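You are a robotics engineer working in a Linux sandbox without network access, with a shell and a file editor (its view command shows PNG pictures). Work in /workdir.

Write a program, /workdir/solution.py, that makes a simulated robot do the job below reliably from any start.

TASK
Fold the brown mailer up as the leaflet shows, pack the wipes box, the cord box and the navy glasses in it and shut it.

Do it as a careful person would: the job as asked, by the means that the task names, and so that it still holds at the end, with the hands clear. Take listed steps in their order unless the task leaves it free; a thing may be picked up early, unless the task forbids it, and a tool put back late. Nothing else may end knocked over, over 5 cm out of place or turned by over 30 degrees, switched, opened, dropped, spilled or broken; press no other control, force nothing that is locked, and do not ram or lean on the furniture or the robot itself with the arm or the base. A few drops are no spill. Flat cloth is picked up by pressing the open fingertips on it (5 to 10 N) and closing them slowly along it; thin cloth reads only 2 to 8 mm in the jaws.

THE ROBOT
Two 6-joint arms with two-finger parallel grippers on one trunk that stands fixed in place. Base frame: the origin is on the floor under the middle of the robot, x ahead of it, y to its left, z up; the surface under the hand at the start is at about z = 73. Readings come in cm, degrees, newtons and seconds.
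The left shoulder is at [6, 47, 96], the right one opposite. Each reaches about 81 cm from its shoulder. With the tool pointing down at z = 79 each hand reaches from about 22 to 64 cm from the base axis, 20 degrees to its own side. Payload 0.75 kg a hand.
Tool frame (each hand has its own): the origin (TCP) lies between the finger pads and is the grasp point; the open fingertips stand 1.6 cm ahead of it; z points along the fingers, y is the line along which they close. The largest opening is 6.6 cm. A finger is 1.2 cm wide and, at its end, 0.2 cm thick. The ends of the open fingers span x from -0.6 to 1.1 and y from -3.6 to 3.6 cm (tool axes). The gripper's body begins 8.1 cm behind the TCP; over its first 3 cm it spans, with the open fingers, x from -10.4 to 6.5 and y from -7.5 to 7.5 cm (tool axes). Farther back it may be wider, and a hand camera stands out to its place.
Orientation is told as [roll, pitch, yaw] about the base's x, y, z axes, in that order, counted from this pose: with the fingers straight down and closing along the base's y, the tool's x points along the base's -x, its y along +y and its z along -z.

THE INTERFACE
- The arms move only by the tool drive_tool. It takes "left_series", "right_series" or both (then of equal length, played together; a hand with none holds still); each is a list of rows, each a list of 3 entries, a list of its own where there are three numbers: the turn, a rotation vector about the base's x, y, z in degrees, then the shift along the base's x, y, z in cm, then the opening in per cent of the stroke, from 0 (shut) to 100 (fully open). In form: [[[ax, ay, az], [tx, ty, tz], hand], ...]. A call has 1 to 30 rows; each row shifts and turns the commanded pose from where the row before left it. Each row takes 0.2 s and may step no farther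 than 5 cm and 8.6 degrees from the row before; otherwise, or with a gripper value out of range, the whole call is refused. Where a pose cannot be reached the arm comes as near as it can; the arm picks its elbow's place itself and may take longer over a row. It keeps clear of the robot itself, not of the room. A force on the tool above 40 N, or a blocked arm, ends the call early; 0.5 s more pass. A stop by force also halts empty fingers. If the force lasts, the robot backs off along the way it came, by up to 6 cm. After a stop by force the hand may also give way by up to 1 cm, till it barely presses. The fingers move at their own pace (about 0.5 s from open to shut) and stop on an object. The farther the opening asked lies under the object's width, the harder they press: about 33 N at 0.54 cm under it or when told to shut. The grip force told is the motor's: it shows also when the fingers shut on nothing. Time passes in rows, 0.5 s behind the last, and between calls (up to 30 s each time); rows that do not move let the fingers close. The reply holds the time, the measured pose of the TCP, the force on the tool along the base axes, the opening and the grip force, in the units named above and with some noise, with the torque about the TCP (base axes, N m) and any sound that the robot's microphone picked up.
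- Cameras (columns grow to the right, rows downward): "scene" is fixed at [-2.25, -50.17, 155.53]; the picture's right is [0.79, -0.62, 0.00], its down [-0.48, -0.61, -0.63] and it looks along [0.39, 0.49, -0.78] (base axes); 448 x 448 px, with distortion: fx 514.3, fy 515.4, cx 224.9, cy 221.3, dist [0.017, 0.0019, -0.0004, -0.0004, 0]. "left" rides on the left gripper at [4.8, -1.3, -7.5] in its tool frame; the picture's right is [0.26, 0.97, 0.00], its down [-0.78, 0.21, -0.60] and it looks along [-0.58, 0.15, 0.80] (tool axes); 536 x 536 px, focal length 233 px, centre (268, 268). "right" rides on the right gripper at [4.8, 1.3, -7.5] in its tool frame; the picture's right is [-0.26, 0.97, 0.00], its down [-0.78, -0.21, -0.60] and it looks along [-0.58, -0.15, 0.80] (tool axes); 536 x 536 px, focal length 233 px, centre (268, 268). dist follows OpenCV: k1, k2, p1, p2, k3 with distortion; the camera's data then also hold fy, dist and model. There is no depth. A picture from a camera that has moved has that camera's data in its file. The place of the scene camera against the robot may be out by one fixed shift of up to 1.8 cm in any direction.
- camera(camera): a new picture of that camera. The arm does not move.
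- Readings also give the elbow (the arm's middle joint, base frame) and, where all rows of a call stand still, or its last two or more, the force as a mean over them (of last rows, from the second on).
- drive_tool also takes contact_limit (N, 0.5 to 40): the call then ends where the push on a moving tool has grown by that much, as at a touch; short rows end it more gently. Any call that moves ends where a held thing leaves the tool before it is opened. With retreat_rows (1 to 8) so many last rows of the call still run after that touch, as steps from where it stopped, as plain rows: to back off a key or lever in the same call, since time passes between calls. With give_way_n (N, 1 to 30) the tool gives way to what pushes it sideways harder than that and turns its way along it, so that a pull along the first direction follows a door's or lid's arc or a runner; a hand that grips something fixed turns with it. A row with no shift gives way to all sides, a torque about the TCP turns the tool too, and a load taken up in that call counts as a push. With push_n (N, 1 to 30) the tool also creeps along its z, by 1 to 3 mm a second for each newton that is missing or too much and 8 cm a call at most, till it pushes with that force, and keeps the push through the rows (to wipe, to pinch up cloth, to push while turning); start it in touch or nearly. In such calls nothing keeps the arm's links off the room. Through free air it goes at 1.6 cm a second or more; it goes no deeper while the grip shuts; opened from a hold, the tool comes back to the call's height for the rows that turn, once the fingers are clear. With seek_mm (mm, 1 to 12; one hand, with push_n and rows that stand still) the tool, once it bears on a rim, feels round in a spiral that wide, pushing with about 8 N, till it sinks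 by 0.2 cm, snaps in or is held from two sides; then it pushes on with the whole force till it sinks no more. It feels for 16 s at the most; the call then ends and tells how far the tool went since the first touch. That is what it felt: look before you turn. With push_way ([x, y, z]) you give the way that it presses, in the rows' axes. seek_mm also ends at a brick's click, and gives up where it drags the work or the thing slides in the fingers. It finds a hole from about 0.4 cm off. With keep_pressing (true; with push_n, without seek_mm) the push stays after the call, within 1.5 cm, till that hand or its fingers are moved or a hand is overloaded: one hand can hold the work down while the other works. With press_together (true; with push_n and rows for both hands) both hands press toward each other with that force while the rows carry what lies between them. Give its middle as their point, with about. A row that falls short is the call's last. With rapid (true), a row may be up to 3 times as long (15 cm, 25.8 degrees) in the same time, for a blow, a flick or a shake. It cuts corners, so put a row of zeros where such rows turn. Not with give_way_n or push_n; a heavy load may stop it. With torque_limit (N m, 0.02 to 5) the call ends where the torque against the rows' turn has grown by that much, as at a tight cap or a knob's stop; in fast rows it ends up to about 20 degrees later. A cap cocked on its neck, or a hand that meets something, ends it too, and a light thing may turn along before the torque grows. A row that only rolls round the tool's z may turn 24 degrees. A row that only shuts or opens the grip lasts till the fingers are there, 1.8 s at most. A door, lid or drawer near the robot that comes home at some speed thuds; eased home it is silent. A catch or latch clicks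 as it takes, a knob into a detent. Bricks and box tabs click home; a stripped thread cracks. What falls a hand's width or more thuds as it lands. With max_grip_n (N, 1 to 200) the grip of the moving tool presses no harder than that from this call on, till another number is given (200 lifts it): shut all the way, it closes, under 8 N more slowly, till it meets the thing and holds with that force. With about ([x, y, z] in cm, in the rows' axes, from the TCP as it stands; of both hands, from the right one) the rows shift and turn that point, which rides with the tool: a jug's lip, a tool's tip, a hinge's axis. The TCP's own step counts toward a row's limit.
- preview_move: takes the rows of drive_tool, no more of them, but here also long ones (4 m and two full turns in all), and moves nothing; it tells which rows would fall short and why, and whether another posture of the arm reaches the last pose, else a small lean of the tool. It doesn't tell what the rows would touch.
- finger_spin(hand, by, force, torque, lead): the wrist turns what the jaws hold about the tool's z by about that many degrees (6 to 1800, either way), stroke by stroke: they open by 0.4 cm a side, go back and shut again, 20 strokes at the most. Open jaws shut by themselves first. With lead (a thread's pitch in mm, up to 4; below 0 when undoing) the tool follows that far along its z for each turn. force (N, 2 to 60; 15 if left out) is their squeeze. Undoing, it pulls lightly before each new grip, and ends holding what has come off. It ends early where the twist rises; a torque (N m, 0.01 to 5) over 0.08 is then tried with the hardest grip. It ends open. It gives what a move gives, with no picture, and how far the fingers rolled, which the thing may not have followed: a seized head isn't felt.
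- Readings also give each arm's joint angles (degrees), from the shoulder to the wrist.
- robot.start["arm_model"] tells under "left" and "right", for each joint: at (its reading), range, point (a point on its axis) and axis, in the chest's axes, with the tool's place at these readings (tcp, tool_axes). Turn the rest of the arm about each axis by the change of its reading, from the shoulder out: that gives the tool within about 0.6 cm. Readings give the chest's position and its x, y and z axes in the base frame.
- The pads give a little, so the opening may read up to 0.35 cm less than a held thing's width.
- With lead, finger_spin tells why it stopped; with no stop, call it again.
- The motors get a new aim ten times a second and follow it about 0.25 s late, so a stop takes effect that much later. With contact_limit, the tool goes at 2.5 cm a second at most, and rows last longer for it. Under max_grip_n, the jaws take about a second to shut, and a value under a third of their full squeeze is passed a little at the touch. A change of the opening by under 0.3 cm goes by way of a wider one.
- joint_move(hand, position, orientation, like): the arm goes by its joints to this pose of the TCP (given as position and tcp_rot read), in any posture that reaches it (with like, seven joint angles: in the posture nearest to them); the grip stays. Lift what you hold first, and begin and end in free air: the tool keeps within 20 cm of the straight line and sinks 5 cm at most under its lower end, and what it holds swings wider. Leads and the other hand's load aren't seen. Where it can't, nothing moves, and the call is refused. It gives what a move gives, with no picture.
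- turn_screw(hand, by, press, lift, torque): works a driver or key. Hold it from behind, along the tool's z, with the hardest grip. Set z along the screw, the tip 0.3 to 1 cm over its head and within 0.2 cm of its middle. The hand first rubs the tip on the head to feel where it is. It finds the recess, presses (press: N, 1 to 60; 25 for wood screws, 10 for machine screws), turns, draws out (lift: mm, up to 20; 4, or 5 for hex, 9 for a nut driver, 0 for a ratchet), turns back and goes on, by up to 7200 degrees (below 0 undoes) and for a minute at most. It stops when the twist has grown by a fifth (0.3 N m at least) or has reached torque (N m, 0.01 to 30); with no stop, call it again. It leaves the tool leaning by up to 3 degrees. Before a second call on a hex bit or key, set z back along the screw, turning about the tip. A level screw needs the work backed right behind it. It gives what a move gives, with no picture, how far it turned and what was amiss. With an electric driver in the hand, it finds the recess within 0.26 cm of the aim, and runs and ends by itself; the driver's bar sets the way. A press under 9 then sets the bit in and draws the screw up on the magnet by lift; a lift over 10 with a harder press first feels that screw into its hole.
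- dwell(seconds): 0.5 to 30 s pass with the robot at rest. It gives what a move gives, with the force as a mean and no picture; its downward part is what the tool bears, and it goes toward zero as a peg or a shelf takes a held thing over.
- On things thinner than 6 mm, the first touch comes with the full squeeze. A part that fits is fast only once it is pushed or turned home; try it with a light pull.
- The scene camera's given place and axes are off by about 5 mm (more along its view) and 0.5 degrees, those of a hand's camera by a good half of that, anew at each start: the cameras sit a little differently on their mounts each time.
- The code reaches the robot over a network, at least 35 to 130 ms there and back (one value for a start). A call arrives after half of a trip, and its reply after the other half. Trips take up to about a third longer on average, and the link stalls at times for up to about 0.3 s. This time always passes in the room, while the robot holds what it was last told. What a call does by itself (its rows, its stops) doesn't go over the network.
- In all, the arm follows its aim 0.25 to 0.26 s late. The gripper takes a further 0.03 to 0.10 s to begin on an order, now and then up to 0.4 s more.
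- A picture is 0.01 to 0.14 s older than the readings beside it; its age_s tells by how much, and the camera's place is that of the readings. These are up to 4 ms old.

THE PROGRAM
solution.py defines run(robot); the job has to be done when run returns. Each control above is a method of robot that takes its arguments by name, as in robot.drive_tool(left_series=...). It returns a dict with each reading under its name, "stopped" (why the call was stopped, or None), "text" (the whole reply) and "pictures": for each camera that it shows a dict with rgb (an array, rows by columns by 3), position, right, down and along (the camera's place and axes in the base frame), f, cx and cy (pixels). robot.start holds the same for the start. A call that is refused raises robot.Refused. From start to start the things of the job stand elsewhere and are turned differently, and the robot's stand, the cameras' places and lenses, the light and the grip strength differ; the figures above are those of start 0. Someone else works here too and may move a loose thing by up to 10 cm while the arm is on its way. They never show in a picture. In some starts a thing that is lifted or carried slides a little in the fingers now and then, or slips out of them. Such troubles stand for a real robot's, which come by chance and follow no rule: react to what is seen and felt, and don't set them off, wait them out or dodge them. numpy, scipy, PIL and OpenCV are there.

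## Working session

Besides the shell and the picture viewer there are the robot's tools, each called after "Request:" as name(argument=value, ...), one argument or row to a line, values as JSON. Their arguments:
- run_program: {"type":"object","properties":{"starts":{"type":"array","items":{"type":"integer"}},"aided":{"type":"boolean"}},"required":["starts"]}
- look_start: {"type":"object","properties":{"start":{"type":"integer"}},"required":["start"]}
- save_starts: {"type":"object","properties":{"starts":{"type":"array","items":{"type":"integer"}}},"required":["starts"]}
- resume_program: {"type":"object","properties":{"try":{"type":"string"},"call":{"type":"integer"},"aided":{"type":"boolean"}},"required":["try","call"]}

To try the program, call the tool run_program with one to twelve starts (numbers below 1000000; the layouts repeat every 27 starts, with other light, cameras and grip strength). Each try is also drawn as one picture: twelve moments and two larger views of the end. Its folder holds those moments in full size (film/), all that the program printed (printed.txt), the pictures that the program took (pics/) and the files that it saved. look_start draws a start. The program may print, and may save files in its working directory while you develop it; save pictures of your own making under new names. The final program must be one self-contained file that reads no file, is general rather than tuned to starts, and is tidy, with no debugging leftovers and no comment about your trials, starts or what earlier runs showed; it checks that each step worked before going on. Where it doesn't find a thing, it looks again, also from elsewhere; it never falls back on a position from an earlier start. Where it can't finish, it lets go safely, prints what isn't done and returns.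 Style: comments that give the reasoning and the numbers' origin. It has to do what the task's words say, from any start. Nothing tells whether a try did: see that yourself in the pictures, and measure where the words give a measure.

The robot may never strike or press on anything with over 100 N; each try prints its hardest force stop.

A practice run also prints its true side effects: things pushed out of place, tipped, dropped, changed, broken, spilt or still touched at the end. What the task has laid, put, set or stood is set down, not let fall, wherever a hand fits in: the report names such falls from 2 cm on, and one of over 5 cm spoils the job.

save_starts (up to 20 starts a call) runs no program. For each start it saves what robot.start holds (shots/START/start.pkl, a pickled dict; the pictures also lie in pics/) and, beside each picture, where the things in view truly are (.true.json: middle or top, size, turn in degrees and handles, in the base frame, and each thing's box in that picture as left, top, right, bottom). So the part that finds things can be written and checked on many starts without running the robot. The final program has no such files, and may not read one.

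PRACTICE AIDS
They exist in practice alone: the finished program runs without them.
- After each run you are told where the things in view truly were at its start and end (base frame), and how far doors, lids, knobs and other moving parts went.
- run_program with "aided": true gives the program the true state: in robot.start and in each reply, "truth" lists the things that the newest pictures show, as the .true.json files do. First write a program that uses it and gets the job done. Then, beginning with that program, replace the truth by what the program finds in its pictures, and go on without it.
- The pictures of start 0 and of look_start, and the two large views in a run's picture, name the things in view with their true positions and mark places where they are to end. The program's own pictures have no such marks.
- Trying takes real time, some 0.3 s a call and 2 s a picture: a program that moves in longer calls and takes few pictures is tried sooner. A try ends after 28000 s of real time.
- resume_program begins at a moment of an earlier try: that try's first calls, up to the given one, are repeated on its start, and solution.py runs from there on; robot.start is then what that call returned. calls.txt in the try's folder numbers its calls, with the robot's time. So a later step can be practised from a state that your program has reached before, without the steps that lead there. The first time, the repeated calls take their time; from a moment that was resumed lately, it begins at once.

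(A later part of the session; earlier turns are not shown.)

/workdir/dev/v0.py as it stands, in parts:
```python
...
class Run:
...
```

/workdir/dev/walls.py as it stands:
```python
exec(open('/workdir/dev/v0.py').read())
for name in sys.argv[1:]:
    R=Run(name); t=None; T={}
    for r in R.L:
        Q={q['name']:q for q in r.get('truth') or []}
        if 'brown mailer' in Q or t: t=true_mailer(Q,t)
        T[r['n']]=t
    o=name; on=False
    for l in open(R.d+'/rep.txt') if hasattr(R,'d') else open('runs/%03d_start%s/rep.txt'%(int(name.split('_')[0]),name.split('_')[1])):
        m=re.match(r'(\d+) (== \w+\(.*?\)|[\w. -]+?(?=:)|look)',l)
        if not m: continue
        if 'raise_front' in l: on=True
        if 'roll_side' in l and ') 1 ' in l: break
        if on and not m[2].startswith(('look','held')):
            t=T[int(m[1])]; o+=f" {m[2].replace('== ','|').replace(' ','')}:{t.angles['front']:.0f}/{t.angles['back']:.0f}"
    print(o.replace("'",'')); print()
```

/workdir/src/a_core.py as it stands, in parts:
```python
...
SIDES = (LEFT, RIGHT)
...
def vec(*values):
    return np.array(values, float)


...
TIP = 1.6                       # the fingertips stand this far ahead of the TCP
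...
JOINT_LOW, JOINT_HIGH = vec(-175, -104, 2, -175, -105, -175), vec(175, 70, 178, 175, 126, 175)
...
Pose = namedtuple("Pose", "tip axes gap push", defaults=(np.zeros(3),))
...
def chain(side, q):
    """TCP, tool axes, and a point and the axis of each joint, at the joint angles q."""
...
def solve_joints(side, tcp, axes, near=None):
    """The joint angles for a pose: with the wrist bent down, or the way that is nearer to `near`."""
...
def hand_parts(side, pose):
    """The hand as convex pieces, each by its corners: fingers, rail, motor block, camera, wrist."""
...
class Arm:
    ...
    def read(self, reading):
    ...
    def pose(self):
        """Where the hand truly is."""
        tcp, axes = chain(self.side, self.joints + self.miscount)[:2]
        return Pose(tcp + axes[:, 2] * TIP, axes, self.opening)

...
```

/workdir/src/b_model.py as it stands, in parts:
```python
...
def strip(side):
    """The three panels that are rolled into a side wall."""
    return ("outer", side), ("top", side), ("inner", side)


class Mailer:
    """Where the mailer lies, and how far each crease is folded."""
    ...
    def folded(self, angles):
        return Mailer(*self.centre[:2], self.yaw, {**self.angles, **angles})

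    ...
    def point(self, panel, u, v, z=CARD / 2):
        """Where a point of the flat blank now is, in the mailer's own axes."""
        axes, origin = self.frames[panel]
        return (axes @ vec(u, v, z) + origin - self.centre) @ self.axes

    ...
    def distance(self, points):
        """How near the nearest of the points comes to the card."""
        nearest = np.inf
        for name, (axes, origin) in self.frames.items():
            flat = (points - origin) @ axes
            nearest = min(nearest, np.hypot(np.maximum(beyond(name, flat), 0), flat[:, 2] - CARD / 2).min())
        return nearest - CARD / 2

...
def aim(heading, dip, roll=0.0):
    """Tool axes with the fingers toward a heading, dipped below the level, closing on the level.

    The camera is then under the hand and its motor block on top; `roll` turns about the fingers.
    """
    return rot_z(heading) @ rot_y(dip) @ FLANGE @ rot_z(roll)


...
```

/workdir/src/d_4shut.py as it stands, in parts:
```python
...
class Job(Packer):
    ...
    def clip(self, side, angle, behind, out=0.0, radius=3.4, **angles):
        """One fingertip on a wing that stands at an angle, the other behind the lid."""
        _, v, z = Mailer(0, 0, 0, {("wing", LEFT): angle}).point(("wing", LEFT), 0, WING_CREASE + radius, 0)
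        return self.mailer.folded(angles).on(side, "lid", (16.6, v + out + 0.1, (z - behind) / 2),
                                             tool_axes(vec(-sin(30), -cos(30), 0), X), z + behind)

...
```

```bash
cd /workdir
cat > dev/geo.py <<'E'
exec(open('/workdir/dev/v0.py').read())
from scipy.spatial import ConvexHull
@cache
def dense(side,gap):
    P=[];H=[]
    for part in hand_parts(side,Pose(np.zeros(3),np.eye(3),gap)):
        h=ConvexHull(part); H.append(np.unique(h.equations.round(5),axis=0))
        for t in part[h.simplices]:
            n=int(max(np.linalg.norm(t-np.roll(t,1,0),axis=1))/.5)+1
            P+=[(t[0]*i+t[1]*j+t[2]*(n-i-j))/n for i in range(n+1) for j in range(n+1-i)]
    P=np.array(P); C=np.vstack(hand_parts(side,Pose(np.zeros(3),np.eye(3),gap)))
    return np.vstack([C,P[np.unique(np.round(P/.8),axis=0,return_index=True)[1]]]),H
def dpts(side,pose,behind=0):
    P=dense(side,round(pose.gap,1))[0]; return P[P[:,2]<=-behind]@pose.axes.T+pose.tip
def hh(sa,a,sb,b):
    Q=(dpts(sa,a)-b.tip)@b.axes
    return min((Q@h[:,:3].T+h[:,3]).max(1).min() for h in dense(sb,round(b.gap,1))[1])
def slack(side,pose):
    q=solve_joints(side,pose.tip-pose.axes[:,2]*TIP,pose.axes); return min((q-JOINT_LOW).min(),(JOINT_HIGH-q).min(),q[2]-14,q[4]-14)
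def fore(side,pose):
    q=solve_joints(side,pose.tip-pose.axes[:,2]*TIP,pose.axes); p=chain(side,q)[2]; return np.linspace(p[2],p[3],10)
E
cat > dev/s20.py <<'E'
exec(open('/workdir/dev/geo.py').read())
def mk(y,side,f,b):
    a={'front':f,'back':b,'lid':-16}
    for s in SIDES: a.update({('front ear',s):89,('back ear',s):89}); a.update(dict.fromkeys(strip(s),90))
    return Mailer(38.5,y,0,a)
MS=[mk(y,1,90,88) for y in (-7,0,7)]
def ev(x,full=False):
    ua,za,da,ub,h,d,r=x; out=[]
    for m in MS:
        A=m.pose(1,(ua,9.48,za),aim(0,da,180),1.0); ax=aim(h,d,r); B=m.pose(-1,(ub,-9.3,6.7),ax)
        out.append((slack(1,A)/6,slack(-1,B)/6))
    sl=np.min(out,0)
    bare=m.folded({**dict.fromkeys(strip(1),0),('front ear',1):90,('back ear',1):90})
    P=dpts(1,A); P=P[abs(P[:,1]-m.centre[1]-9.48)>1.3]
    ff=np.linalg.norm(fore(1,A)[:,None]-fore(-1,B),axis=2).min()-7
    PB=dpts(-1,B,3)
    c=(hh(1,A,-1,B),m.distance(PB)*1.2,bare.distance(P)*2.5,*sl,ff,58-(PB[:,0]-.5*(PB[:,2]-73)).max(),d/20)
    return np.array(c) if full else min(c)
rng=np.random.default_rng(int(sys.argv[1])); lo=vec(-2.5,1,60,1,-150,25,-180); hi=vec(.5,3,90,4,0,90,180)
X0=rng.uniform(lo,hi,(1500,7)); X0[:,:3]=(-.4,2,72); X0[:,3]=3.3; S=np.array([ev(x) for x in X0])
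for i in np.argsort(-S)[:8]:
    x,s=X0[i],S[i]
    for k in range(500):
        y=np.clip(x+rng.normal(size=7)*(hi-lo)*rng.choice([.01,.03,.06]),lo,hi); t=ev(y)
        if t>s: x,s=y,t
    print(x.round(1),round(s,2),ev(x,True))
E
(python3 dev/s20.py 1 & python3 dev/s20.py 2; wait)
```

```text
[ -0.8   2.1  75.    3.3 -90.5  26.4  72.9] 0.06 [ 0.29  0.06  1.51  3.12  0.58 15.83 13.93  1.32]
[  -0.3    2.1   73.2    3.3  -87.4   29.8 -134.4] -0.14 [-0.03 -0.14  1.97  2.95  0.9  14.56 10.95  1.49]
[  -0.4    2.    70.1    3.8  -86.4   44.4 -128.8] -0.14 [ 0.07 -0.14  0.97  2.64  0.12 11.78 11.96  2.22]
[ -0.6   2.   71.8   2.9 -89.2  25.   11.1] -0.13 [ 0.31 -0.13  0.94  2.78  0.77 16.11 13.43  1.25]
[ -0.3   2.2  68.3   3.  -91.8  25.9  74.6] 0.09 [ 0.51  0.09  0.94  2.56  0.1  16.69 13.93  1.3 ]
[ -0.5   2.1  72.5   3.4 -94.6  37.2  15.4] -0.14 [-0.12 -0.14  1.4   2.88 -0.12 14.14 13.34  1.86]
[  -0.4    2.1   73.6    3.3  -86.7   25.5 -140. ] -0.15 [ 0.26 -0.15  1.89  2.99  0.91 15.47 10.92  1.28]
[  0.1   1.9  66.5   2.9 -84.2  25.   81.4] -0.05 [ 0.06 -0.05  0.71  2.41  0.96 15.56 15.08  1.25]
[ -0.4   2.   71.    3.4 -81.9  25.   86.3] -0.02 [ 0.01 -0.02  1.09  2.72  1.2  15.14 15.03  1.25]
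[ -0.3   2.   70.9   3.  -90.3  36.   35.2] -0.15 [ 0.03 -0.15  1.38  2.72  0.63 13.72 15.5   1.8 ]
[ -0.2   2.1  76.7   3.  -92.   26.8  73.7] 0.11 [ 0.23  0.11  3.33  3.41  0.53 15.36 13.99  1.34]
[ -0.4   2.2  71.9   3.4 -89.7  27.5  73.2] 0.04 [ 0.04  0.04  1.59  2.84  0.64 15.78 14.01  1.38]
[ -0.6   1.9  71.5   3.3 -92.   30.2 -64. ] -0.15 [-0.04 -0.15  0.84  2.73  0.45 15.53 12.51  1.51]
[  -0.5    2.1   69.2    3.4  -86.6   31.1 -123. ] -0.15 [-0.05 -0.15  0.67  2.59  0.93 14.79 10.9   1.56]
[ -0.3   2.1  71.4   3.3 -94.7  29.5 -68. ] -0.16 [ 0.36 -0.16  1.51  2.77  0.11 16.03 11.59  1.48]
[ -0.5   1.7  70.6   3.5 -89.   27.6  75.1] -0.0 [ 0.1  -0.    0.63  2.62  0.62 15.77 14.03  1.38]
```

```bash
cd /workdir && grep -h -E ' (flat [0-9]+|pushed|135|141):' runs/072_start{2,4,7,24}/rep.txt runs/071_start8/rep.txt | cut -c1-150; ./r 72_4 "fold_ear" 32
```

```text
118 135: l p[1.6 4.8 5.6] e[-0.2 -0.2 -0.3] F[-4 0 4] g6.52 | f=134
119 flat 12: l p[3.2 4.8 3.5] e[-0.2 -0.2 -0. ] F[-8 3 16] g6.5 | f=161 feL=-75 feR=-75
143 141: l p[1.1 5.7 4.2] e[0.4 0.2 -0.1] F[3 2 8] g0.0 | b=138 beL=-3 beR=-3
151 flat 12: l p[0.3 5.6 3.3] e[0.7 0.1 0.6] F[7 1 19] g0.0 | b=150 beL=-29 beR=-29
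152 flat 24: l p[0.2 5.6 3.1] e[0.5 0.1 0.4] F[10 -1 25] g0.0 | b=152 beL=-39 beR=-39
153 flat 30: l p[-0. 5.6 2.7] e[0.3 0.1 0. ] F[13 -3 26] g0.0 | b=157 beL=-55 beR=-55
218 pushed: l p[-6. 8.5 2.7] e[-0.1 0.3 -0.4] F[-5 2 -2] g0.0 | f=93
226 pushed: l p[5.8 8.5 2.5] e[-0. 0.3 -0.6] F[7 0 -6] g0.0 | M(38.3,3.8,1.9) b=93
116 135: l p[1.5 4.9 5.5] e[-0.3 -0. -0.4] F[-5 1 3] g6.56 | f=135
117 flat 12: l p[2.8 4.5 3.6] e[-0.6 -0.5 0.1] F[-8 2 14] g6.5 | f=159 feL=-70 feR=-70
141 141: l p[1.3 5.8 4.1] e[0.6 0.3 -0.1] F[3 3 8] g0.0 | b=138 beL=-2 beR=-2
149 flat 12: l p[0.5 5.7 3.3] e[0.9 0.2 0.6] F[6 1 20] g0.0 | b=149 beL=-29 beR=-29
150 flat 24: l p[0.4 5.7 3.1] e[0.8 0.2 0.4] F[12 -1 27] g0.0 | b=152 beL=-39 beR=-39
151 flat 30: l p[0.2 5.7 2.7] e[0.6 0.2 0. ] F[14 -3 25] g0.0 | b=157 beL=-54 beR=-54
204 pushed: l p[-5.8 8.5 2.7] e[0.1 0.3 -0.4] F[-4 3 -4] g0.0 | f=93
212 pushed: l p[5.8 8.5 2.5] e[-0.1 0.3 -0.6] F[5 -2 -4] g0.0 | b=93
120 135: l p[1.4 4.7 5.5] e[-0.5 -0.2 -0.3] F[-4 1 2] g6.46 | f=132
121 flat 12: l p[2.8 4.7 3.6] e[-0.5 -0.3 0.1] F[-6 3 14] g6.38 | f=158 feL=-64 feR=-64
145 141: l p[1. 5.8 4. ] e[0.3 0.3 -0.3] F[4 2 10] g0.0 | b=139 l=17 beL=-3 beR=-3
154 flat 12: l p[0.1 5.5 3.2] e[0.5 0. 0.5] F[6 0 18] g0.0 | M(37.0,-0.2,2.3) b=149 beL=-28 beR=-28
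155 flat 26: l p[0. 5.6 2.9] e[0.4 0.1 0.2] F[11 -2 26] g0.0 | b=152 beL=-37 beR=-37
219 pushed: l p[-6.1 8.4 2.7] e[-0.2 0.2 -0.4] F[-3 1 -5] g0.0 | f=93
227 pushed: l p[5.8 8.5 2.4] e[-0.1 0.3 -0.6] F[5 -2 -3] g0.0 | b=93
159 135: l p[1.6 4.8 5.7] e[-0.3 -0.2 -0.2] F[-4 1 2] g6.51 | f=134
160 flat 12: l p[3.1 4.7 3.6] e[-0.3 -0.3 0. ] F[-6 2 14] g6.43 | f=160 feL=-72 feR=-72
185 141: l p[1.1 5.9 4. ] e[0.4 0.4 -0.3] F[4 1 9] g0.0 | b=138 l=17 beL=-3 beR=-3
195 flat 12: l p[0.3 5.6 3.3] e[0.6 0.1 0.6] F[8 2 19] g0.0 | M(35.6,3.4,3.2) b=146 beL=-19 beR=-19
196 flat 24: l p[0.1 5.6 3. ] e[0.5 0.1 0.3] F[11 0 25] g0.0 | b=149 beL=-28 beR=-28
197 flat 30: l p[0. 5.6 2.8] e[0.4 0.1 0.2] F[14 -3 25] g0.0 | b=152 beL=-36 beR=-36
262 pushed: l p[-6.1 8.4 2.8] e[-0.3 0.2 -0.3] F[-4 2 -4] g0.0 | f=93
271 pushed: l p[5.9 8.5 2.6] e[0. 0.3 -0.4] F[5 0 -4] g0.0 | b=93
120 135: l p[1.7 4.8 5.8] e[-0.2 -0.1 -0.1] F[-4 0 3] g6.53 | f=133
121 flat 12: l p[3.1 4.8 4. ] e[-0.2 -0.2 0.3] F[-6 3 15] g6.49 | f=156 feL=-56 feR=-56
122 flat 28: l p[3.4 4.9 3.5] e[0. -0.1 -0.3] F[-6 -4 19] g6.45 | f=161 feL=-78 feR=-78
146 141: l p[1. 5.7 4.3] e[0.3 0.2 0. ] F[1 2 10] g0.0 | b=139 l=18 beL=-3 beR=-3
155 flat 12: l p[0.4 5.7 3.3] e[0.8 0.2 0.8] F[6 3 22] g0.0 | b=150 beL=-33 beR=-33
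156 flat 23: l p[0.2 5.7 3. ] e[0.7 0.2 0.5] F[9 0 24] g0.0 | b=154 beL=-45 beR=-45
157 flat 30: l p[-0.1 5.7 2.4] e[0.3 0.2 -0.1] F[13 -2 24] g0.0 | f=81 b=161 beL=-67 beR=-67
230 pushed: l p[-5.9 8.4 2.8] e[-0. 0.2 -0.2] F[-4 1 -2] g0.0 | f=93
238 pushed: l p[5.8 8.6 2.5] e[-0.1 0.4 -0.6] F[6 -2 -4] g0.0 | b=93
157 == fold_ear(-1, 'back') 0 t321 |
160 held: l p[-0.3 3.1 0.4] e[-0.1 -0.1 0.1] F[1 -2 20] g0.0 |
162 look fit0.89 err(0.0,0.1,-0) : |
165 160: r p[3.7 -7. 2.5] e[0.1 -0.1 0.1] F[-1 -2 1] g0.0 | b=77 beR=150
171 look fit0.87 err(-0.0,-0.1,0) : | beR=76
171 == fold_ear(-1, 'front') 0 t354 |
174 160: r p[-4.1 -6.9 2.4] e[-0.2 0. -0.1] F[2 -1 2] g0.0 | f=78 feR=166
180 look fit0.87 err(-0.1,-0.0,0) feR-4: | feR=85
180 == fold_ear(1, 'back') 0 t378 |
183 held: r p[-0.3 -3.1 0.3] e[-0.1 0.1 -0.1] F[-1 1 19] g0.0 |
185 look fit0.82 err(-0.1,-0.1,0) feR-4: |
187 160: l p[4.1 6.9 2.7] e[0. -0. 0.1] F[-2 2 2] g0.0 | b=72 beL=152
193 look fit0.83 err(-0.0,-0.0,0) : | beL=77
193 == fold_ear(1, 'front') 0 t412 |
196 160: l p[-4.2 6.8 2.5] e[-0.2 -0.1 -0.1] F[1 0 0] g0.0 | f=66 feL=159
202 look fit0.80 err(-0.0,0.0,0) : | feL=80
202 == right_wall(1, 'front') 0 t436 |
204 pushed: l p[-5.8 8.5 2.7] e[0.1 0.3 -0.4] F[-4 3 -4] g0.0 | f=93
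210 look fit0.80 err(-0.1,0.1,0) : | f=81
210 == right_wall(1, 'back') 0 t453 |
212 pushed: l p[5.8 8.5 2.5] e[-0.1 0.3 -0.6] F[5 -2 -4] g0.0 | b=93
218 look fit0.81 err(-0.2,0.0,-0) : | b=84
218 == lift_side(1,) 0 t469 |
222 touch: l p[-1.5 20.1 0.7] e[0.3 -0.1 0.1] F[-1 2 7] g6.59 |
224 up: l p[-1.5 17.3 4.2] e[0.3 -0.1 0.1] F[-2 9 6] g6.59 | tL=12 iL=39
231 look fit0.82 err(-0.1,-0.1,0) : | M(37.8,0.6,1.7) tL=-1 iL=15
231 == raise_side(1,) 0 t498 |
236 65: l p[-0.1 5.1 7.6] e[0.4 -0.2 0.1] F[-1 0 13] g6.5 | f=80 b=80 beL=97 feL=98 oL=91 tL=76 iL=58
242 look fit0.83 err(-0.1,0.0,-0) tL+8 iL-8: | beL=77 feL=81 oL=37 tL=30 iL=23
242 == roll_side(1,) 0 t524 |
245 86: l p[-1.5 10.1 7.2] e[0. -0. 0.1] F[-1 2 0] g3.94 | beL=88 feL=88 oL=83 tL=49 iL=32
246 5.5: l p[-1.3 9. 5.2] e[-0.3 -0.1 -0.2] F[-1 1 3] g3.84 | oL=88 tL=75 iL=54
```

```bash
cd /workdir && cat src/d_3pack.py; python3 - <<'E'
exec(open('/workdir/dev/v0.py').read())
R=Run('72_20')
for r in R.L[37:50]:
    T={q['name']:q for q in r.get('truth') or []}; q=T.get('navy glasses')
    print(r['n'],r['kind'],r.get('time_s'),r.get('right_position'),q and (q['centre'],q['yaw']))
E
./r 71_8 fold_ear 8
```

```text
# ---------------------------------------------------------------- packing

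GRIP = 8        # newtons: ample for 40 g, and gentle on the glasses and the cartons
SEARCH = [(54, -22), (54, -37), (34, -38), (34, -23), (54, 20), (50, 33), (34, 24), (60, 8), (60, -8), (44, -52)]
Grip = namedtuple("Grip", "side point axes")


def gripping(grip, place, gap=0.0):
    """The hand's pose for a grip on a thing at a place."""
    return Pose(place.foot + rot_z(place.yaw) @ grip.point, rot_z(place.yaw) @ grip.axes, gap)


def at_height(pose, height):
    return shifted(pose, (TABLE + height - pose.tip[2]) * Z)


class Packer(Folder):
    def __init__(self, robot):
        super().__init__(robot)
        self.ground = None
        self.places = {}    # where each thing that is still to be packed was last seen
        self.source = None  # the hand that last gripped a thing, and its pose then

    def withdraw(self):
        """Before letting go, put back what a hand still carries."""
        if self.rig.carrying and self.arms[self.source[0]].opening > 1:
            side, pose = self.source
            self.rig.move({side: [at_height(self.arms[side].goal, 9.5), at_height(pose, 9.5), pose]}, pace=1.5)
        super().withdraw()

    def nearer_hand(self, point):
        return LEFT if point[1] > self.mailer.centre[1] else RIGHT

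    def overlook(self, point):
        """A picture from above that shows the table 8 cm to each side of a point, and 25 cm before and behind it."""
        side = self.nearer_hand(point)
        for aside in range(0, 30, 4):
            y = point[1] + side * aside
            farthest = shoulder(side)[0] + np.sqrt(54 ** 2 - min(abs(y - shoulder(side)[1]), 47) ** 2)
            pose = Pose(vec(np.clip(point[0], 30, farthest), y, TABLE + 17), aim(90 * side, 90), STROKE)
            if self.clearance(side, pose) > 2:
                break
        self.travel({side: pose})
        return self.view(side)

    def find(self, thing):
        """Look for a thing where it lay last, then wherever a part of it shows, then all over the table."""
        points, followed = ([self.places[thing].foot] if thing in self.places else []) + SEARCH, []
        while points:
            whole, place = spot_thing(self.overlook(points.pop(0)), thing)
            if whole:
                self.places[thing] = place
                DEV_THING(thing, place)
                return place
            if place and len(followed) < 8 and all(np.linalg.norm(place.foot - foot) > 3 for foot in followed):
                followed.append(place.foot)
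                points.insert(0, place.foot)
        raise Trouble(f"the {thing.name} was not found")

    def ease(self, grip, place):
        """How much room the joints and the hand have in a grip on a thing at a place; under 0.7 is too little."""
        pose, arm = gripping(grip, place, STROKE), self.arms[grip.side]
        room = min(arm.slack(pose), arm.slack(shifted(pose, 9 * Z))) / 2
        if room < 0.7:
            return room
        hand = np.vstack([hand_points(grip.side, shifted(pose, up * Z)) for up in (0, 7)])
        return min(room, self.mailer.distance(hand), deck_distance(hand), 3)

    def best_grip(self, thing, place):
        """How to take a thing, if it can be: a box across its width, the glasses across one rim."""
        if thing is GLASSES:
            holds, points = [aim(0, 90, 0), aim(0, 90, 180)], [vec(-3.2, 0, 0.9), vec(3.2, 0, 0.9)]
        else:
            holds, points = [aim(heading, 70, roll) for heading in (0, 180) for roll in (0, 180)], [vec(0, 0, 0.55)]

        def merit(grip):
            roll = self.arms[grip.side].joints_for(gripping(grip, place))[5]
            return self.ease(grip, place) - abs(roll) / 200 + grip.side * place.foot[1] / 20

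        grips = itertools.starmap(Grip, itertools.product(SIDES, points, holds))
        return max((grip for grip in grips if self.ease(grip, place) > 0.7), key=merit, default=None)

    def pick(self, thing, place, grip, attempt):
        """Grip a thing, after a last look from just above it. Gives its place."""
        side, pose = grip.side, gripping(grip, place, STROKE)
        self.travel({side: shifted(pose, 7 * Z)}, 0, 0.3)
        whole, seen = spot_thing(self.view(side), thing)
        there = seen and np.linalg.norm(seen.foot - place.foot) < 2.5
        if not there and (whole or attempt % 2 == 0):
            self.places[thing] = seen or place
            raise Trouble(f"the {thing.name} is no longer where it was")
        if whole:
            place = Place(seen.foot, place.yaw + wrap(seen.yaw - place.yaw, 180))
        DEV_THING(thing, place)
        pose = gripping(grip, place, STROKE)
        self.place({side: at_height(pose, thing.size[2] + 1.2)})
        self.place({side: pose}, pace=1.0, within=0.25)
        self.go({side: pose._replace(gap=0.0)}, rest=5, max_grip_n=GRIP)
        rep('grip', side)
        if abs(self.arms[side].opening - thing.size[1] + 0.2) > 0.6:
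            raise Trouble(f"the {thing.name} was missed")
        self.rig.carrying, self.source = True, (side, pose._replace(gap=0.0))
        return place

    def put(self, side, pose):
        """Lower what the hand holds till it rests, and open the fingers a little."""
        self.go({side: [shifted(pose, Z), pose._replace(push=-2 * Z)]}, pace=0.8)
        rep('set', side)
        self.rig.carrying = False
        self.go({side: pose._replace(gap=self.arms[side].opening + 1.0)}, rest=2, max_grip_n=200)

    def free_place(self, thing, places, barred):
        """The nearest place outside the barred cells where a thing has room and can be gripped, if there is one."""
        ground, place = self.ground, places[thing]
        grip = self.best_grip(thing, place)
        others = ground.cover([corners_of(other, there, 1.0) for other, there in places.items() if other is not thing])
        taken = ground.clutter | grown(~ground.table, 2) | others | ground.cover(self.mailer.corners())
        # What can be gripped is carried over the blank and the other things; anything else has to slide.
        in_way = (ground.clutter if grip else taken) & ~ground.cover([corners_of(thing, place, 0.5)])
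        options = []
        for spin in range(-60, 61, 15) if grip else [0]:
            feet = ground.room_for(corners_of(thing, Place(0, place.yaw + spin), 1.2), taken | barred)
            options += [(np.linalg.norm(foot - place.foot) + abs(spin) / 15, Place(foot, place.yaw + spin)) for foot in feet]
        for _, new in sorted(options, key=lambda option: option[0])[:400]:
            hold = grip or self.best_grip(thing, new)
            way = np.vstack([corners_of(thing, place), corners_of(thing, new)])
            if hold and self.ease(hold, new) > 2.5 and not (ground.cover([way]) & in_way).any():
                return new
        return None

    def move_aside(self, thing, barred, attempt):
        """Take a thing to the nearest free place. A box that is too far off to grip slides under the fingertips."""
        place = self.find(thing)
        grip, new = self.best_grip(thing, place), self.free_place(thing, self.places, barred)
        if not new:
            raise Trouble(f"there is no room for the {thing.name}")
        rep(f'aside {new}')
        if grip:
            place = self.pick(thing, place, grip, attempt)
            self.go({grip.side: [shifted(gripping(grip, there), 3.5 * Z) for there in (place, new)]}, pace=1.5)
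            self.put(grip.side, gripping(grip, new))
        else:
            side = self.nearer_hand(place.foot)
            reach = place.foot - shoulder(side)
            axes = aim(atan2(reach[1], reach[0]), np.interp(np.hypot(*reach[:2]), (52, 70), (70, 42)))
            first, last = (Pose(there.foot + thing.size[2] * Z - axes @ lowest_spot(axes, 0), axes, 2.4) for there in (place, new))
            load, pull = -(5 + attempt) * Z, 2 * unit(new.foot - place.foot)
            self.travel({side: shifted(first, Z)}, 4, 0.3)
            self.go({side: [first, first._replace(push=load), last._replace(push=load + pull), last._replace(push=load),
                            shifted(last, 2 * Z)]}, pace=0.7, free=True)
        self.places[thing] = new
        self.find(thing)

    def work_area(self, y, hand):
        """The cells which the blank and the low parts of the hands pass over, for folding at that y."""
        def patch(x, us, vs):
            return np.array([(x + u, y + v) for u in us for v in vs])

        stages = [self.mailer.toward(NEAR, y, share).corners() for share in np.linspace(0, 1, 4)]
        swept = [np.vstack(panel) for panel in zip(*stages)] + [patch(NEAR, (0, FAR - NEAR + 5.5), (-SIDE_END, SIDE_END))]
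        # Fingers get under the side strips' ends, and a camera passes low beside the tuck flap.
        return grown(self.ground.cover(swept), 1) | self.ground.cover(
            [patch(FAR, (-4.5, 2), (-27.3, 27.3)), patch(NEAR, (18.5, 24), (0, 20 * hand))])

    def make_room(self, views):
        """Choose how far to the left to fold and which hand lifts the lid, and move aside what is to be packed
        if it lies there."""
        def in_way(thing, area):
            return (self.ground.cover([corners_of(thing, self.places[thing])]) & area).sum() > 2

        def cost(plan):
            area = self.work_area(*plan)
            under = self.ground.cover([np.array([(FAR + u, plan[0] + v) for u in (-4, 2) for v in (-25, 25)])])
            return (abs(plan[0] - plan[1]) / 8 + sum(in_way(thing, area) for thing in THINGS)
                    + (area & grown(self.ground.clutter, 2)).sum() / 30 + (under & ~self.ground.table).sum() / 8)

        def can_clear(area):
            places = dict(self.places)
            for thing in THINGS:
                if in_way(thing, area):
                    places[thing] = self.free_place(thing, places, area)
                    if not places[thing]:
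                        return False
            return True

        views = views + [self.overlook(point) for point in SEARCH[:6]]
        for thing in THINGS:
            sightings = (spot_thing(view, thing) for view in views[::-1])
            self.places[thing] = next((place for whole, place in sightings if whole), None) or self.find(thing)
        self.ground = Ground(views, self.mailer, self.places)
        # Both arms can do all steps while the mailer is within 7 cm of the middle.
        plans = sorted(((y * hand, hand) for y in range(-2, 8) for hand in SIDES), key=cost)
        plan = next((plan for plan in plans if can_clear(self.work_area(*plan))), plans[0])
        area = self.work_area(*plan)
        rep(f'spot {plan} cost {cost(plan):.1f}')
        for thing in THINGS:
            self.until(lambda _: not in_way(thing, area), self.move_aside, thing, area)
        return plan

    def berth(self, thing, grip):
        """The hand's pose that lays the boxes side by side on the bottom, or the glasses across them."""
        mailer = self.mailer
        if thing is not GLASSES:
            foot = mailer.centre + mailer.axes @ vec(0.3, 3.1 if thing is CORD else -3.1, CARD)
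            return gripping(grip, Place(foot, mailer.yaw + (0 if grip.axes[0, 2] > 0 else 180)))
        foot = mailer.centre + mailer.axes @ vec(0.4, 0, CARD + WIPES.size[2] + 0.3)
        pose = max((gripping(grip, Place(foot, mailer.yaw + yaw)) for yaw in (90, -90)), key=self.arms[grip.side].slack)
        # Leaning the hand toward the robot keeps it off the lid.
        return pose._replace(axes=turn(-8 * mailer.axes[:, 1]) @ pose.axes)

    def is_packed(self, thing, views):
        if any(lies_inside(view, thing, self.mailer) for view in views if view.place[2] > TABLE + 16):
            del self.places[thing]
        return thing not in self.places

    def pack(self, thing, attempt):
        # After a slip the thing may have dropped into the tray.
        if attempt and self.is_packed(thing, self.look()):
            return
        place = self.find(thing)
        grip = self.best_grip(thing, place)
        if not grip:
            return self.move_aside(thing, False, attempt)
        self.pick(thing, place, grip, attempt)
        side, arm = grip.side, self.arms[grip.side]
        self.go({side: shifted(arm.goal, 7 * Z)}, pace=1.5)
        self.travel({side: shifted(at_height(self.berth(thing, grip), 9.5), -2 * self.mailer.axes[:, 0])})
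        self.glance()
        goal = self.berth(thing, grip)
        self.place({side: at_height(goal, 8.5)})
        self.put(side, goal)
        over = shifted(at_height(arm.goal, 9.5), -2 * self.mailer.axes[:, 0])
        self.go({side: [at_height(arm.goal, 8.5), over, over._replace(gap=STROKE)]}, pace=1.5, rest=2, free=True)
        self.is_packed(thing, [self.view(side), *self.look()])
37 camera None None ([31.4, -23.0, 74.3], 32.0)
38 drive_tool 53.6 [31.26, -22.83, 91.5] ([31.4, -23.0, 74.3], 32.0)
39 camera None None ([31.4, -23.0, 74.3], 32.0)
40 drive_tool 58.6 [34.28, -21.04, 82.33] ([31.4, -23.0, 74.3], 32.0)
41 camera None None ([31.4, -23.0, 74.3], 32.0)
42 drive_tool 59.9 [33.65, -21.16, 78.36] ([28.4, -20.3, 74.3], 30.0)
43 drive_tool 60.7 [33.98, -20.87, 78.48] ([26.5, -18.6, 74.3], 26.0)
44 drive_tool 61.5 [33.53, -21.44, 78.1] ([26.5, -18.6, 74.3], 26.0)
45 drive_tool 62.7 [34.1, -20.85, 75.59] ([26.5, -18.6, 74.3], 26.0)
46 drive_tool 63.5 [33.69, -21.16, 75.31] ([26.0, -18.7, 74.3], 25.0)
47 drive_tool 65.7 [33.82, -21.05, 75.31] ([26.0, -18.7, 74.3], 24.0)
48 drive_tool 66.9 [33.88, -21.0, 75.32] ([26.0, -18.7, 74.3], 24.0)
49 drive_tool 68.1 [33.84, -21.07, 75.18] ([26.0, -18.7, 74.3], 24.0)
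163 == fold_ear(-1, 'back') 0 t307 |
166 dragged: l p[1.9 14.7 0.4] e[-0. -0. 0.] F[-7 4 15] g0.0 r p[1. -14.9 0.4] e[0.1 0.1 0. ] F[-7 -3 16] g0.0 | M(38.4,0.9,0.2)
176 held: l p[-0.1 3.3 0.3] e[0.1 0.1 -0. ] F[-3 1 22] g0.0 | b=88
180 160: r p[7.3 -9.8 2.9] e[3.7 -2.9 0.5] F[4 -10 5] g0.0 | M(39.1,1.4,5.7) b=95 l=-22 beR=33
186 look: | M(38.3,0.9,-0.3) b=90 beR=7
186 == fold_ear(-1, 'back') 1 t358 |
189 160: r p[3.8 -6.6 2.6] e[0.1 0.2 0.2] F[-2 -2 1] g0.0 | b=79 beR=156
195 look: | beR=79
```

```bash
cd /workdir && cat src/d_4shut.py
```

```text
# ---------------------------------------------------------------- shutting

class Job(Packer):
    def __init__(self, robot):
        super().__init__(robot)
        self.undone = ["folding the mailer", *(f"packing the {thing.name}" for thing in THINGS), "shutting the lid"]

    def on_tuck(self, side, **angles):
        return self.mailer.folded(angles).on(side, "tuck", (25.0, 4.6), tool_axes(vec(-sin(12), -cos(12), 0), X))

    def on_wing(self, side, angle):
        return self.mailer.folded({("wing", LEFT): angle}).on(
            side, ("wing", LEFT), (15.7, 11.6), tool_axes(vec(-sin(55), -cos(55), 0), Y))

    def clip(self, side, angle, behind, out=0.0, radius=3.4, **angles):
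        """One fingertip on a wing that stands at an angle, the other behind the lid."""
        _, v, z = Mailer(0, 0, 0, {("wing", LEFT): angle}).point(("wing", LEFT), 0, WING_CREASE + radius, 0)
        return self.mailer.folded(angles).on(side, "lid", (16.6, v + out + 0.1, (z - behind) / 2),
                                             tool_axes(vec(-sin(30), -cos(30), 0), X), z + behind)

    def pinch(self, side, pose):
        self.travel({side: pose._replace(gap=3.5)}, 7, 0.25)
        self.go({side: pose}, rest=2, max_grip_n=200)
        rep('pinch', side)
        if self.arms[side].opening < CARD / 3:
            raise Trouble("the fingers missed the card")

    def let_go(self, side):
        pose = self.arms[side].goal._replace(gap=3.0, push=np.zeros(3))
        self.go({side: pose}, rest=2)
        self.go({side: backed(pose, 7)}, free=True)
        rep('let go')

    def crease_tuck(self, side, attempt):
        """Twist the tuck flap over. The other hand holds the lid by a wing, or the box would swing up."""
        start = self.mailer.angles["tuck"]
        self.pinch(-side, self.on_wing(-side, self.mailer.angles["wing", -side]))
        self.pinch(side, self.on_tuck(side))
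        self.go({side: [self.on_tuck(side, tuck=angle) for angle in np.linspace(start, 118 + 4 * attempt, 8)]})
        rep('tuck', side)
        self.go({side: [self.on_tuck(side, tuck=angle) for angle in (100, 85, 70, 56)]})
        self.let_go(side)
        self.let_go(-side)
        self.look({"tuck": 55})

    def fold_wing(self, side, lower, attempt):
        """Twist a wing half way, then clip it flat on the lid so that it stays square.

        With `lower`, the clip then also swings the lid down and back, which leaves it leaning forward.
        """
        start = self.mailer.angles["wing", side]
        self.pinch(-side, self.on_tuck(-side))
        if start < 35:
            self.pinch(side, self.on_wing(side, start))
            self.go({side: [self.on_wing(side, angle) for angle in (*np.linspace(start, 96, 6), 80, 62, 48)]})
            self.let_go(side)
            start = 48
        self.mailer = self.mailer.folded({("wing", side): start})
        radius = np.interp(start, (55, 80), (3.4, 5.8))
        self.travel({side: self.clip(side, start - 5, np.interp(start, (55, 80), (1.5, 0.6)), 4, radius)}, 0, 0.3)
        self.place({side: self.clip(side, start - 5, 1.5, 1)}, within=0.2)
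        self.go({side: [self.clip(side, angle, 1.5) for angle in (50, 70, 90, 105)]}, pace=0.5)
        rep('105', side)
        self.go({side: [self.clip(side, angle, 0.0) for angle in (125, 145, 160, 168)]}, pace=0.3)
        self.go({side: self.clip(side, 170, 0.0)._replace(gap=0.0)}, rest=8 + 6 * attempt, max_grip_n=12)
        rep('clip', side)
        lid = self.mailer.angles["lid"]
        if lower:
            self.let_go(-side)
            way = [self.clip(side, 170, 0.0, lid=angle)._replace(gap=0.0, push=-2 * Z)
                   for angle in (*np.linspace(lid, 58, 6), 46, 35, 24)]
            self.go({side: way[:6]})
            rep('58', side)
            self.go({side: way[6:]})
            lid = 24
        self.go({side: [self.clip(side, *stage, lid=lid) for stage in (
            (160, 0.1, 0, 3.4), (140, 0.3, 0, 4.4), (110, 0.5, 0, 5.8), (90, 0.6, 1, 5.8), (90, 0.6, 7, 5.8))]},
            pace=0.7, free=True)
        if not lower:
            self.let_go(-side)
        self.look({("wing", side): 95, "lid": lid})

    def on_lid(self, side, lid, force):
        point = self.mailer.folded({"lid": lid}).point("lid", TUCK_CREASE - 4.2, 1.0, 0)
        return self.mailer.pose(side, point, rot_y(np.interp(lid, (68, 85), (0, 12))) @ aim(-90, 62), 6.0, -force * Z, (0, 3.0, 0))

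    def enter_tuck(self, side):
        """Pinch over the ridge of lid and tuck flap, and steer the flap in behind the front wall."""
        def ridge(tuck, lid, gap=6.0, pitch=0.0, force=0.0, clear=0.0):
            near = self.mailer.folded({"tuck": tuck, "lid": lid}).point("tuck", TUCK_CREASE + 3.4, 1.0, -clear)
            push = force * vec(-cos(lid + tuck), 0, -sin(lid + tuck) - 0.3)
            return self.mailer.pose(side, near, rot_y(-pitch) @ aim(-90, 62 + 0.35 * pitch), gap, push, (0, -gap / 2, 0))

        # The other hand holds the box down by the top of a side wall, ahead of where the wing comes down.
        axes = aim(-90, 38)
        hold = self.mailer.pose(-side, (-1.7, 9.55, 6.6), axes, 4.6, spot=lowest_spot(axes, 0))
        self.travel({-side: shifted(hold, 0.8 * Z)}, 4, 0.12)
        self.go({-side: [hold, hold._replace(push=-18 * Z)]}, pace=0.5)
        self.holds[-side] = (-1.7, 9.55)
        rep('held', -side)
        self.glance()
        tuck, lid = self.mailer.angles["tuck"], self.mailer.angles["lid"]
        self.travel({side: ridge(tuck, lid, clear=1.0)}, 2, 0.2)
        self.go({side: [ridge(tuck, lid), ridge(tuck + 15, 42, force=1.5), ridge(95, 46, force=3), ridge(112, 48, force=4)]},
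                pace=0.4, rest=1, max_grip_n=200)
        rep('112', side)
        self.go({side: [ridge(118, 54, 4.6, 14, 4), ridge(118, 60, 4.3, 20, 3), ridge(116, 66, 4.3, 24, 3)]},
                pace=0.3, turn_pace=3, rest=1)
        rep('entered', side)
        self.go({side: [self.on_lid(side, 68, 3), self.on_lid(side, 76, 4)]}, pace=0.5, rest=1)
        rep('76', side)
        self.go({-side: backed(hold, 5)}, pace=1, free=True)
        self.holds.clear()

    def shut_lid(self, side, attempt):
        """Press the lid shut, once the tuck flap is behind the front wall."""
        lid = self.mailer.angles["lid"]
        if lid < 66:
            self.enter_tuck(side)
        else:
            self.travel({side: shifted(self.on_lid(side, lid, 0), Z)}, 3, 0.3)
        self.work({side: [self.on_lid(side, 85, 5), self.on_lid(side, 91, 8 + 2 * attempt)]}, pace=0.5, rest=2)
        rep('shut', side)
        self.go({side: shifted(self.on_lid(side, 91, 0), 6 * Z)}, pace=1, free=True)
        self.look({"back": 90, "lid": 90, "tuck": 90})

    def is_shut(self):
        angles = self.mailer.angles
        return angles["back"] + angles["lid"] > 174 and angles["tuck"] > 80

    def shut(self):
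        """Steps 6 and 7 of the leaflet: wings and tuck flap folded, lid shut."""
        self.until(lambda angles: angles["tuck"] > 42, self.crease_tuck, RIGHT)
        self.until(lambda angles: angles["wing", LEFT] > 85, self.fold_wing, LEFT, False)
        self.until(lambda angles: angles["wing", RIGHT] > 85 and angles["lid"] > 10, self.fold_wing, RIGHT, True)
        # The lowered lid is in the way of dragging, and one hand reaches it well within 4 cm of the spot.
        if np.linalg.norm(self.mailer.centre[:2] - self.spot) < 4 and abs(self.mailer.yaw) < 12:
            self.spot = None
        self.until(lambda _: self.is_shut(), self.shut_lid, RIGHT)

    def do(self):
        self.fold_tray(*self.make_room(self.survey()))
        self.undone.pop(0)
        self.holds.clear()
        self.look()
        for thing in THINGS:
            self.until(lambda _: thing not in self.places, self.pack, thing)
            self.undone.pop(0)
        self.shut()
        self.undone.pop(0)

    def stand_clear(self):
        """Let go, and lift both hands well away from the work."""
        self.withdraw()
        for side, arm in self.arms.items():
            raised = at_height(arm.goal, max(arm.goal.tip[2] - TABLE, 16))
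            self.rig.move({side: [shifted(raised, 4 * side * Y), shifted(raised, 10 * side * Y)]}, free=True)


def run(robot):
    job = Job(robot)
    try:
        job.do()
    except (Trouble, robot.Refused) as trouble:
        print(f"Stopped because {trouble}. Not done: {', '.join(job.undone)}.")
        job.stand_clear()
    else:
        print("The mailer is folded, packed and shut.")
```

```bash
cd /workdir && cat > dev/s21.py <<'E'
exec(open('/workdir/dev/geo.py').read())
for v in (5.5,4.5):
  for h,d,r in [(-135,58,-12),(-135,70,-12),(-150,70,-12),(-150,70,-30),(-150,70,20),(-160,68,0),(-135,78,0),(-135,80,-35),(-135,80,35),(-170,72,0),(-150,78,-20),(-150,78,20)]:
    o=[]
    for y in (-7,0,7):
        m=Mailer(38.5,y,0,{'back':165,'lid':-26,'front':83,('back ear',1):-88,('back ear',-1):-88})
        P=m.pose(1,m.point('back',11.2,v,-.25),aim(h,d,r)); o.append(slack(1,P))
    Q=dpts(1,P,2.5)
    print(v,h,d,r,np.round(o),round(m.distance(Q),2))
E
python3 dev/s21.py; cat dev/dry2.py | head -60; cat dev/ed.py
```

```text
5.5 -135 58 -12 [ 8. 19. 25.] -0.03
5.5 -135 70 -12 [10. 21. 29.] 1.04
5.5 -150 70 -12 [ 4. 18. 26.] 0.78
5.5 -150 70 -30 [ 4. 18. 26.] 1.24
5.5 -150 70 20 [ 4. 18. 26.] 0.49
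5.5 -160 68 0 [-6. 14. 23.] 0.44
5.5 -135 78 0 [10. 22. 30.] 1.46
5.5 -135 80 -35 [10. 22. 30.] 1.63
5.5 -135 80 35 [10. 22. 30.] 0.93
5.5 -170 72 0 [-9. 14. 23.] 1.09
5.5 -150 78 -20 [ 6. 20. 28.] 1.6
5.5 -150 78 20 [ 6. 20. 28.] 0.89
4.5 -135 58 -12 [ 6. 17. 24.] 0.38
4.5 -135 70 -12 [ 8. 20. 28.] 1.53
4.5 -150 70 -12 [ 0. 16. 25.] 1.39
4.5 -150 70 -30 [ 0. 16. 25.] 1.86
4.5 -150 70 20 [ 0. 16. 25.] 1.32
4.5 -160 68 0 [-10.  12.  22.] 1.29
4.5 -135 78 0 [ 8. 21. 29.] 1.47
4.5 -135 80 -35 [ 7. 21. 29.] 1.68
4.5 -135 80 35 [ 7. 21. 29.] 1.53
4.5 -170 72 0 [-9. 12. 22.] 2.06
4.5 -150 78 -20 [ 3. 18. 27.] 1.6
4.5 -150 78 20 [ 3. 18. 27.] 1.71
# whole job with a perfect robot. python3 dev/dry2.py y0 [verbose steps]
exec(open('/workdir/dev/chk.py').read())
exec(''.join(open(f).read() for f in sorted(glob.glob('/workdir/src/[cd]_*.py'))))
import time,re
Y0=float(sys.argv[1]); VERB=sys.argv[2:]; TAG=['']; LO={}; FX={}; ROWS=[0]
class FakeRig:
    def __init__(s,robot):
        s.arms={}; s.carrying=False; s.clicks=0
        for k in SIDES:
            a=s.arms[k]=Arm.__new__(Arm); a.side=k; a.name=NAME[k]; a.miscount=np.zeros(6); a.force=np.zeros(3); a.opening=4.5
            a.pose=lambda a=a:a.goal; a.goal=Mailer(0,0,0).pose(k,(36,27,17),aim(0,80),STROKE)
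    def move(s,paths,pace=3,turn_pace=7,rest=0,**kw):
        paths={k:[p] if isinstance(p,Pose) else p for k,p in paths.items()}; ROWS[0]+=3+rest
        for i in range(max(map(len,paths.values()))):
            n=1
            for k,p in paths.items():
                a=s.arms[k]; g=p[min(i,len(p)-1)]; c=int(max(np.linalg.norm(g.tip-a.goal.tip)/pace,a.swing(a.goal,g)/turn_pace))+1; n=max(n,c)
                for sh in np.linspace(0,1,min(c,6)+1)[1:]:
                    j=a.joints_for(a.between(a.goal,g,sh)); t=np.r_[j-JOINT_LOW,JOINT_HIGH-j,j[2]-14,j[4]-14]
                    if t.min()<LO.get(TAG[0],(2,))[0]: LO[TAG[0]]=(round(t.min()),NAME[k][0]+'123456123456ew'[t.argmin()],str(((g.tip-job.mailer.centre)).round()))
                    h=hand_points(k,a.between(a.goal,g,sh)); f=h[:,0]-.5*(h[:,2]-73); FX[TAG[0]]=max(FX.get(TAG[0],(0,)),(round(f.max(),1),str(h[f.argmax()].round())))
                a.goal=g
            ROWS[0]+=n
            if any(v in TAG[0] for v in VERB):
                import io,contextlib
                b=io.StringIO()
                with contextlib.redirect_stdout(b): chk(str((s.arms[next(iter(paths))].goal.tip-job.mailer.centre).round(1)),job.mailer,{k:a.goal for k,a in s.arms.items()})
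                l=b.getvalue(); bad=[m[0] for m in re.finditer(r'[\w+-]+/[a-z ]+=(-?[\d.]+)',l) if float(m[1])<(.5 if not m[0].startswith('fin') else -0.2)]+[m[0] for m in re.finditer(r'hands ([\d.]+) \S+',l) if float(m[1])<2]
                if bad: print('   ',l.split(':')[0],*bad)
        return True
    def place(s,paths,within=0,**kw): ROWS[0]+=4*(within<.5); return s.move(paths,**kw)
Rig=FakeRig
def rep(t,*a):
    if t.startswith('=='): TAG[0]=re.sub(r'Thing\(name=|, size.*?\)\)','',t[3:])[:28]
    if any(v in TAG[0] for v in VERB): print('--',t[:40])
def DEV_ROUTE(l):
    if l['least']>3: print('route',TAG[0],NAME[l['side']],round(l['least'],1),[i for i,w in enumerate(l['ways']) if w is l['best']],(l['start'].tip-job.mailer.centre).round(),(l['end'].tip-job.mailer.centre).round(),'clear',round(job.clearance(l['side'],l['start']),1),round(job.clearance(l['side'],l['end']),1))
DEV_THING=lambda *a:0
track=lambda v,m,*b,**k:m
spot_thing=lambda v,t:(1,job.places[t])
Job.view=lambda s,k:None
Job.is_packed=lambda s,t,v:s.places.pop(t)
job=Job(None); job.mailer=Mailer(28,-13,33); t0=time.time()
job.places={WIPES:Place(vec(54,-24,73),100),CORD:Place(vec(54,26,73),20),GLASSES:Place(vec(34,-33,73),10)}
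job.fold_tray(Y0,1 if Y0>=-2 else -1); job.holds={}; job.look()
for thing in THINGS: job.until(lambda _: thing not in job.places, job.pack, thing)
job.shut()
for k,v in LO.items(): print('slack',k,*v)
print('fx',*[f'{k} {v[0]} {v[1]};' for k,v in FX.items() if v[0]>54])
print('sim s',ROWS[0]*.2,'cpu',time.time()-t0)
def sub(p,*pairs):
    import glob
    p=glob.glob('/workdir/src/'+p+'*')[0] if '/' not in p else '/workdir/'+p; s=open(p).read()
    for a,b in zip(pairs[::2],pairs[1::2]):
        if isinstance(a,tuple):
            i=s.index(a[0]); j=s.index(a[1],i) if a[1] else len(s); s=s[:i]+b+s[j:]
        else:
            assert a in s,('missing',a[:70]); s=s.replace(a,b)
    open(p,'w').write(s)
```

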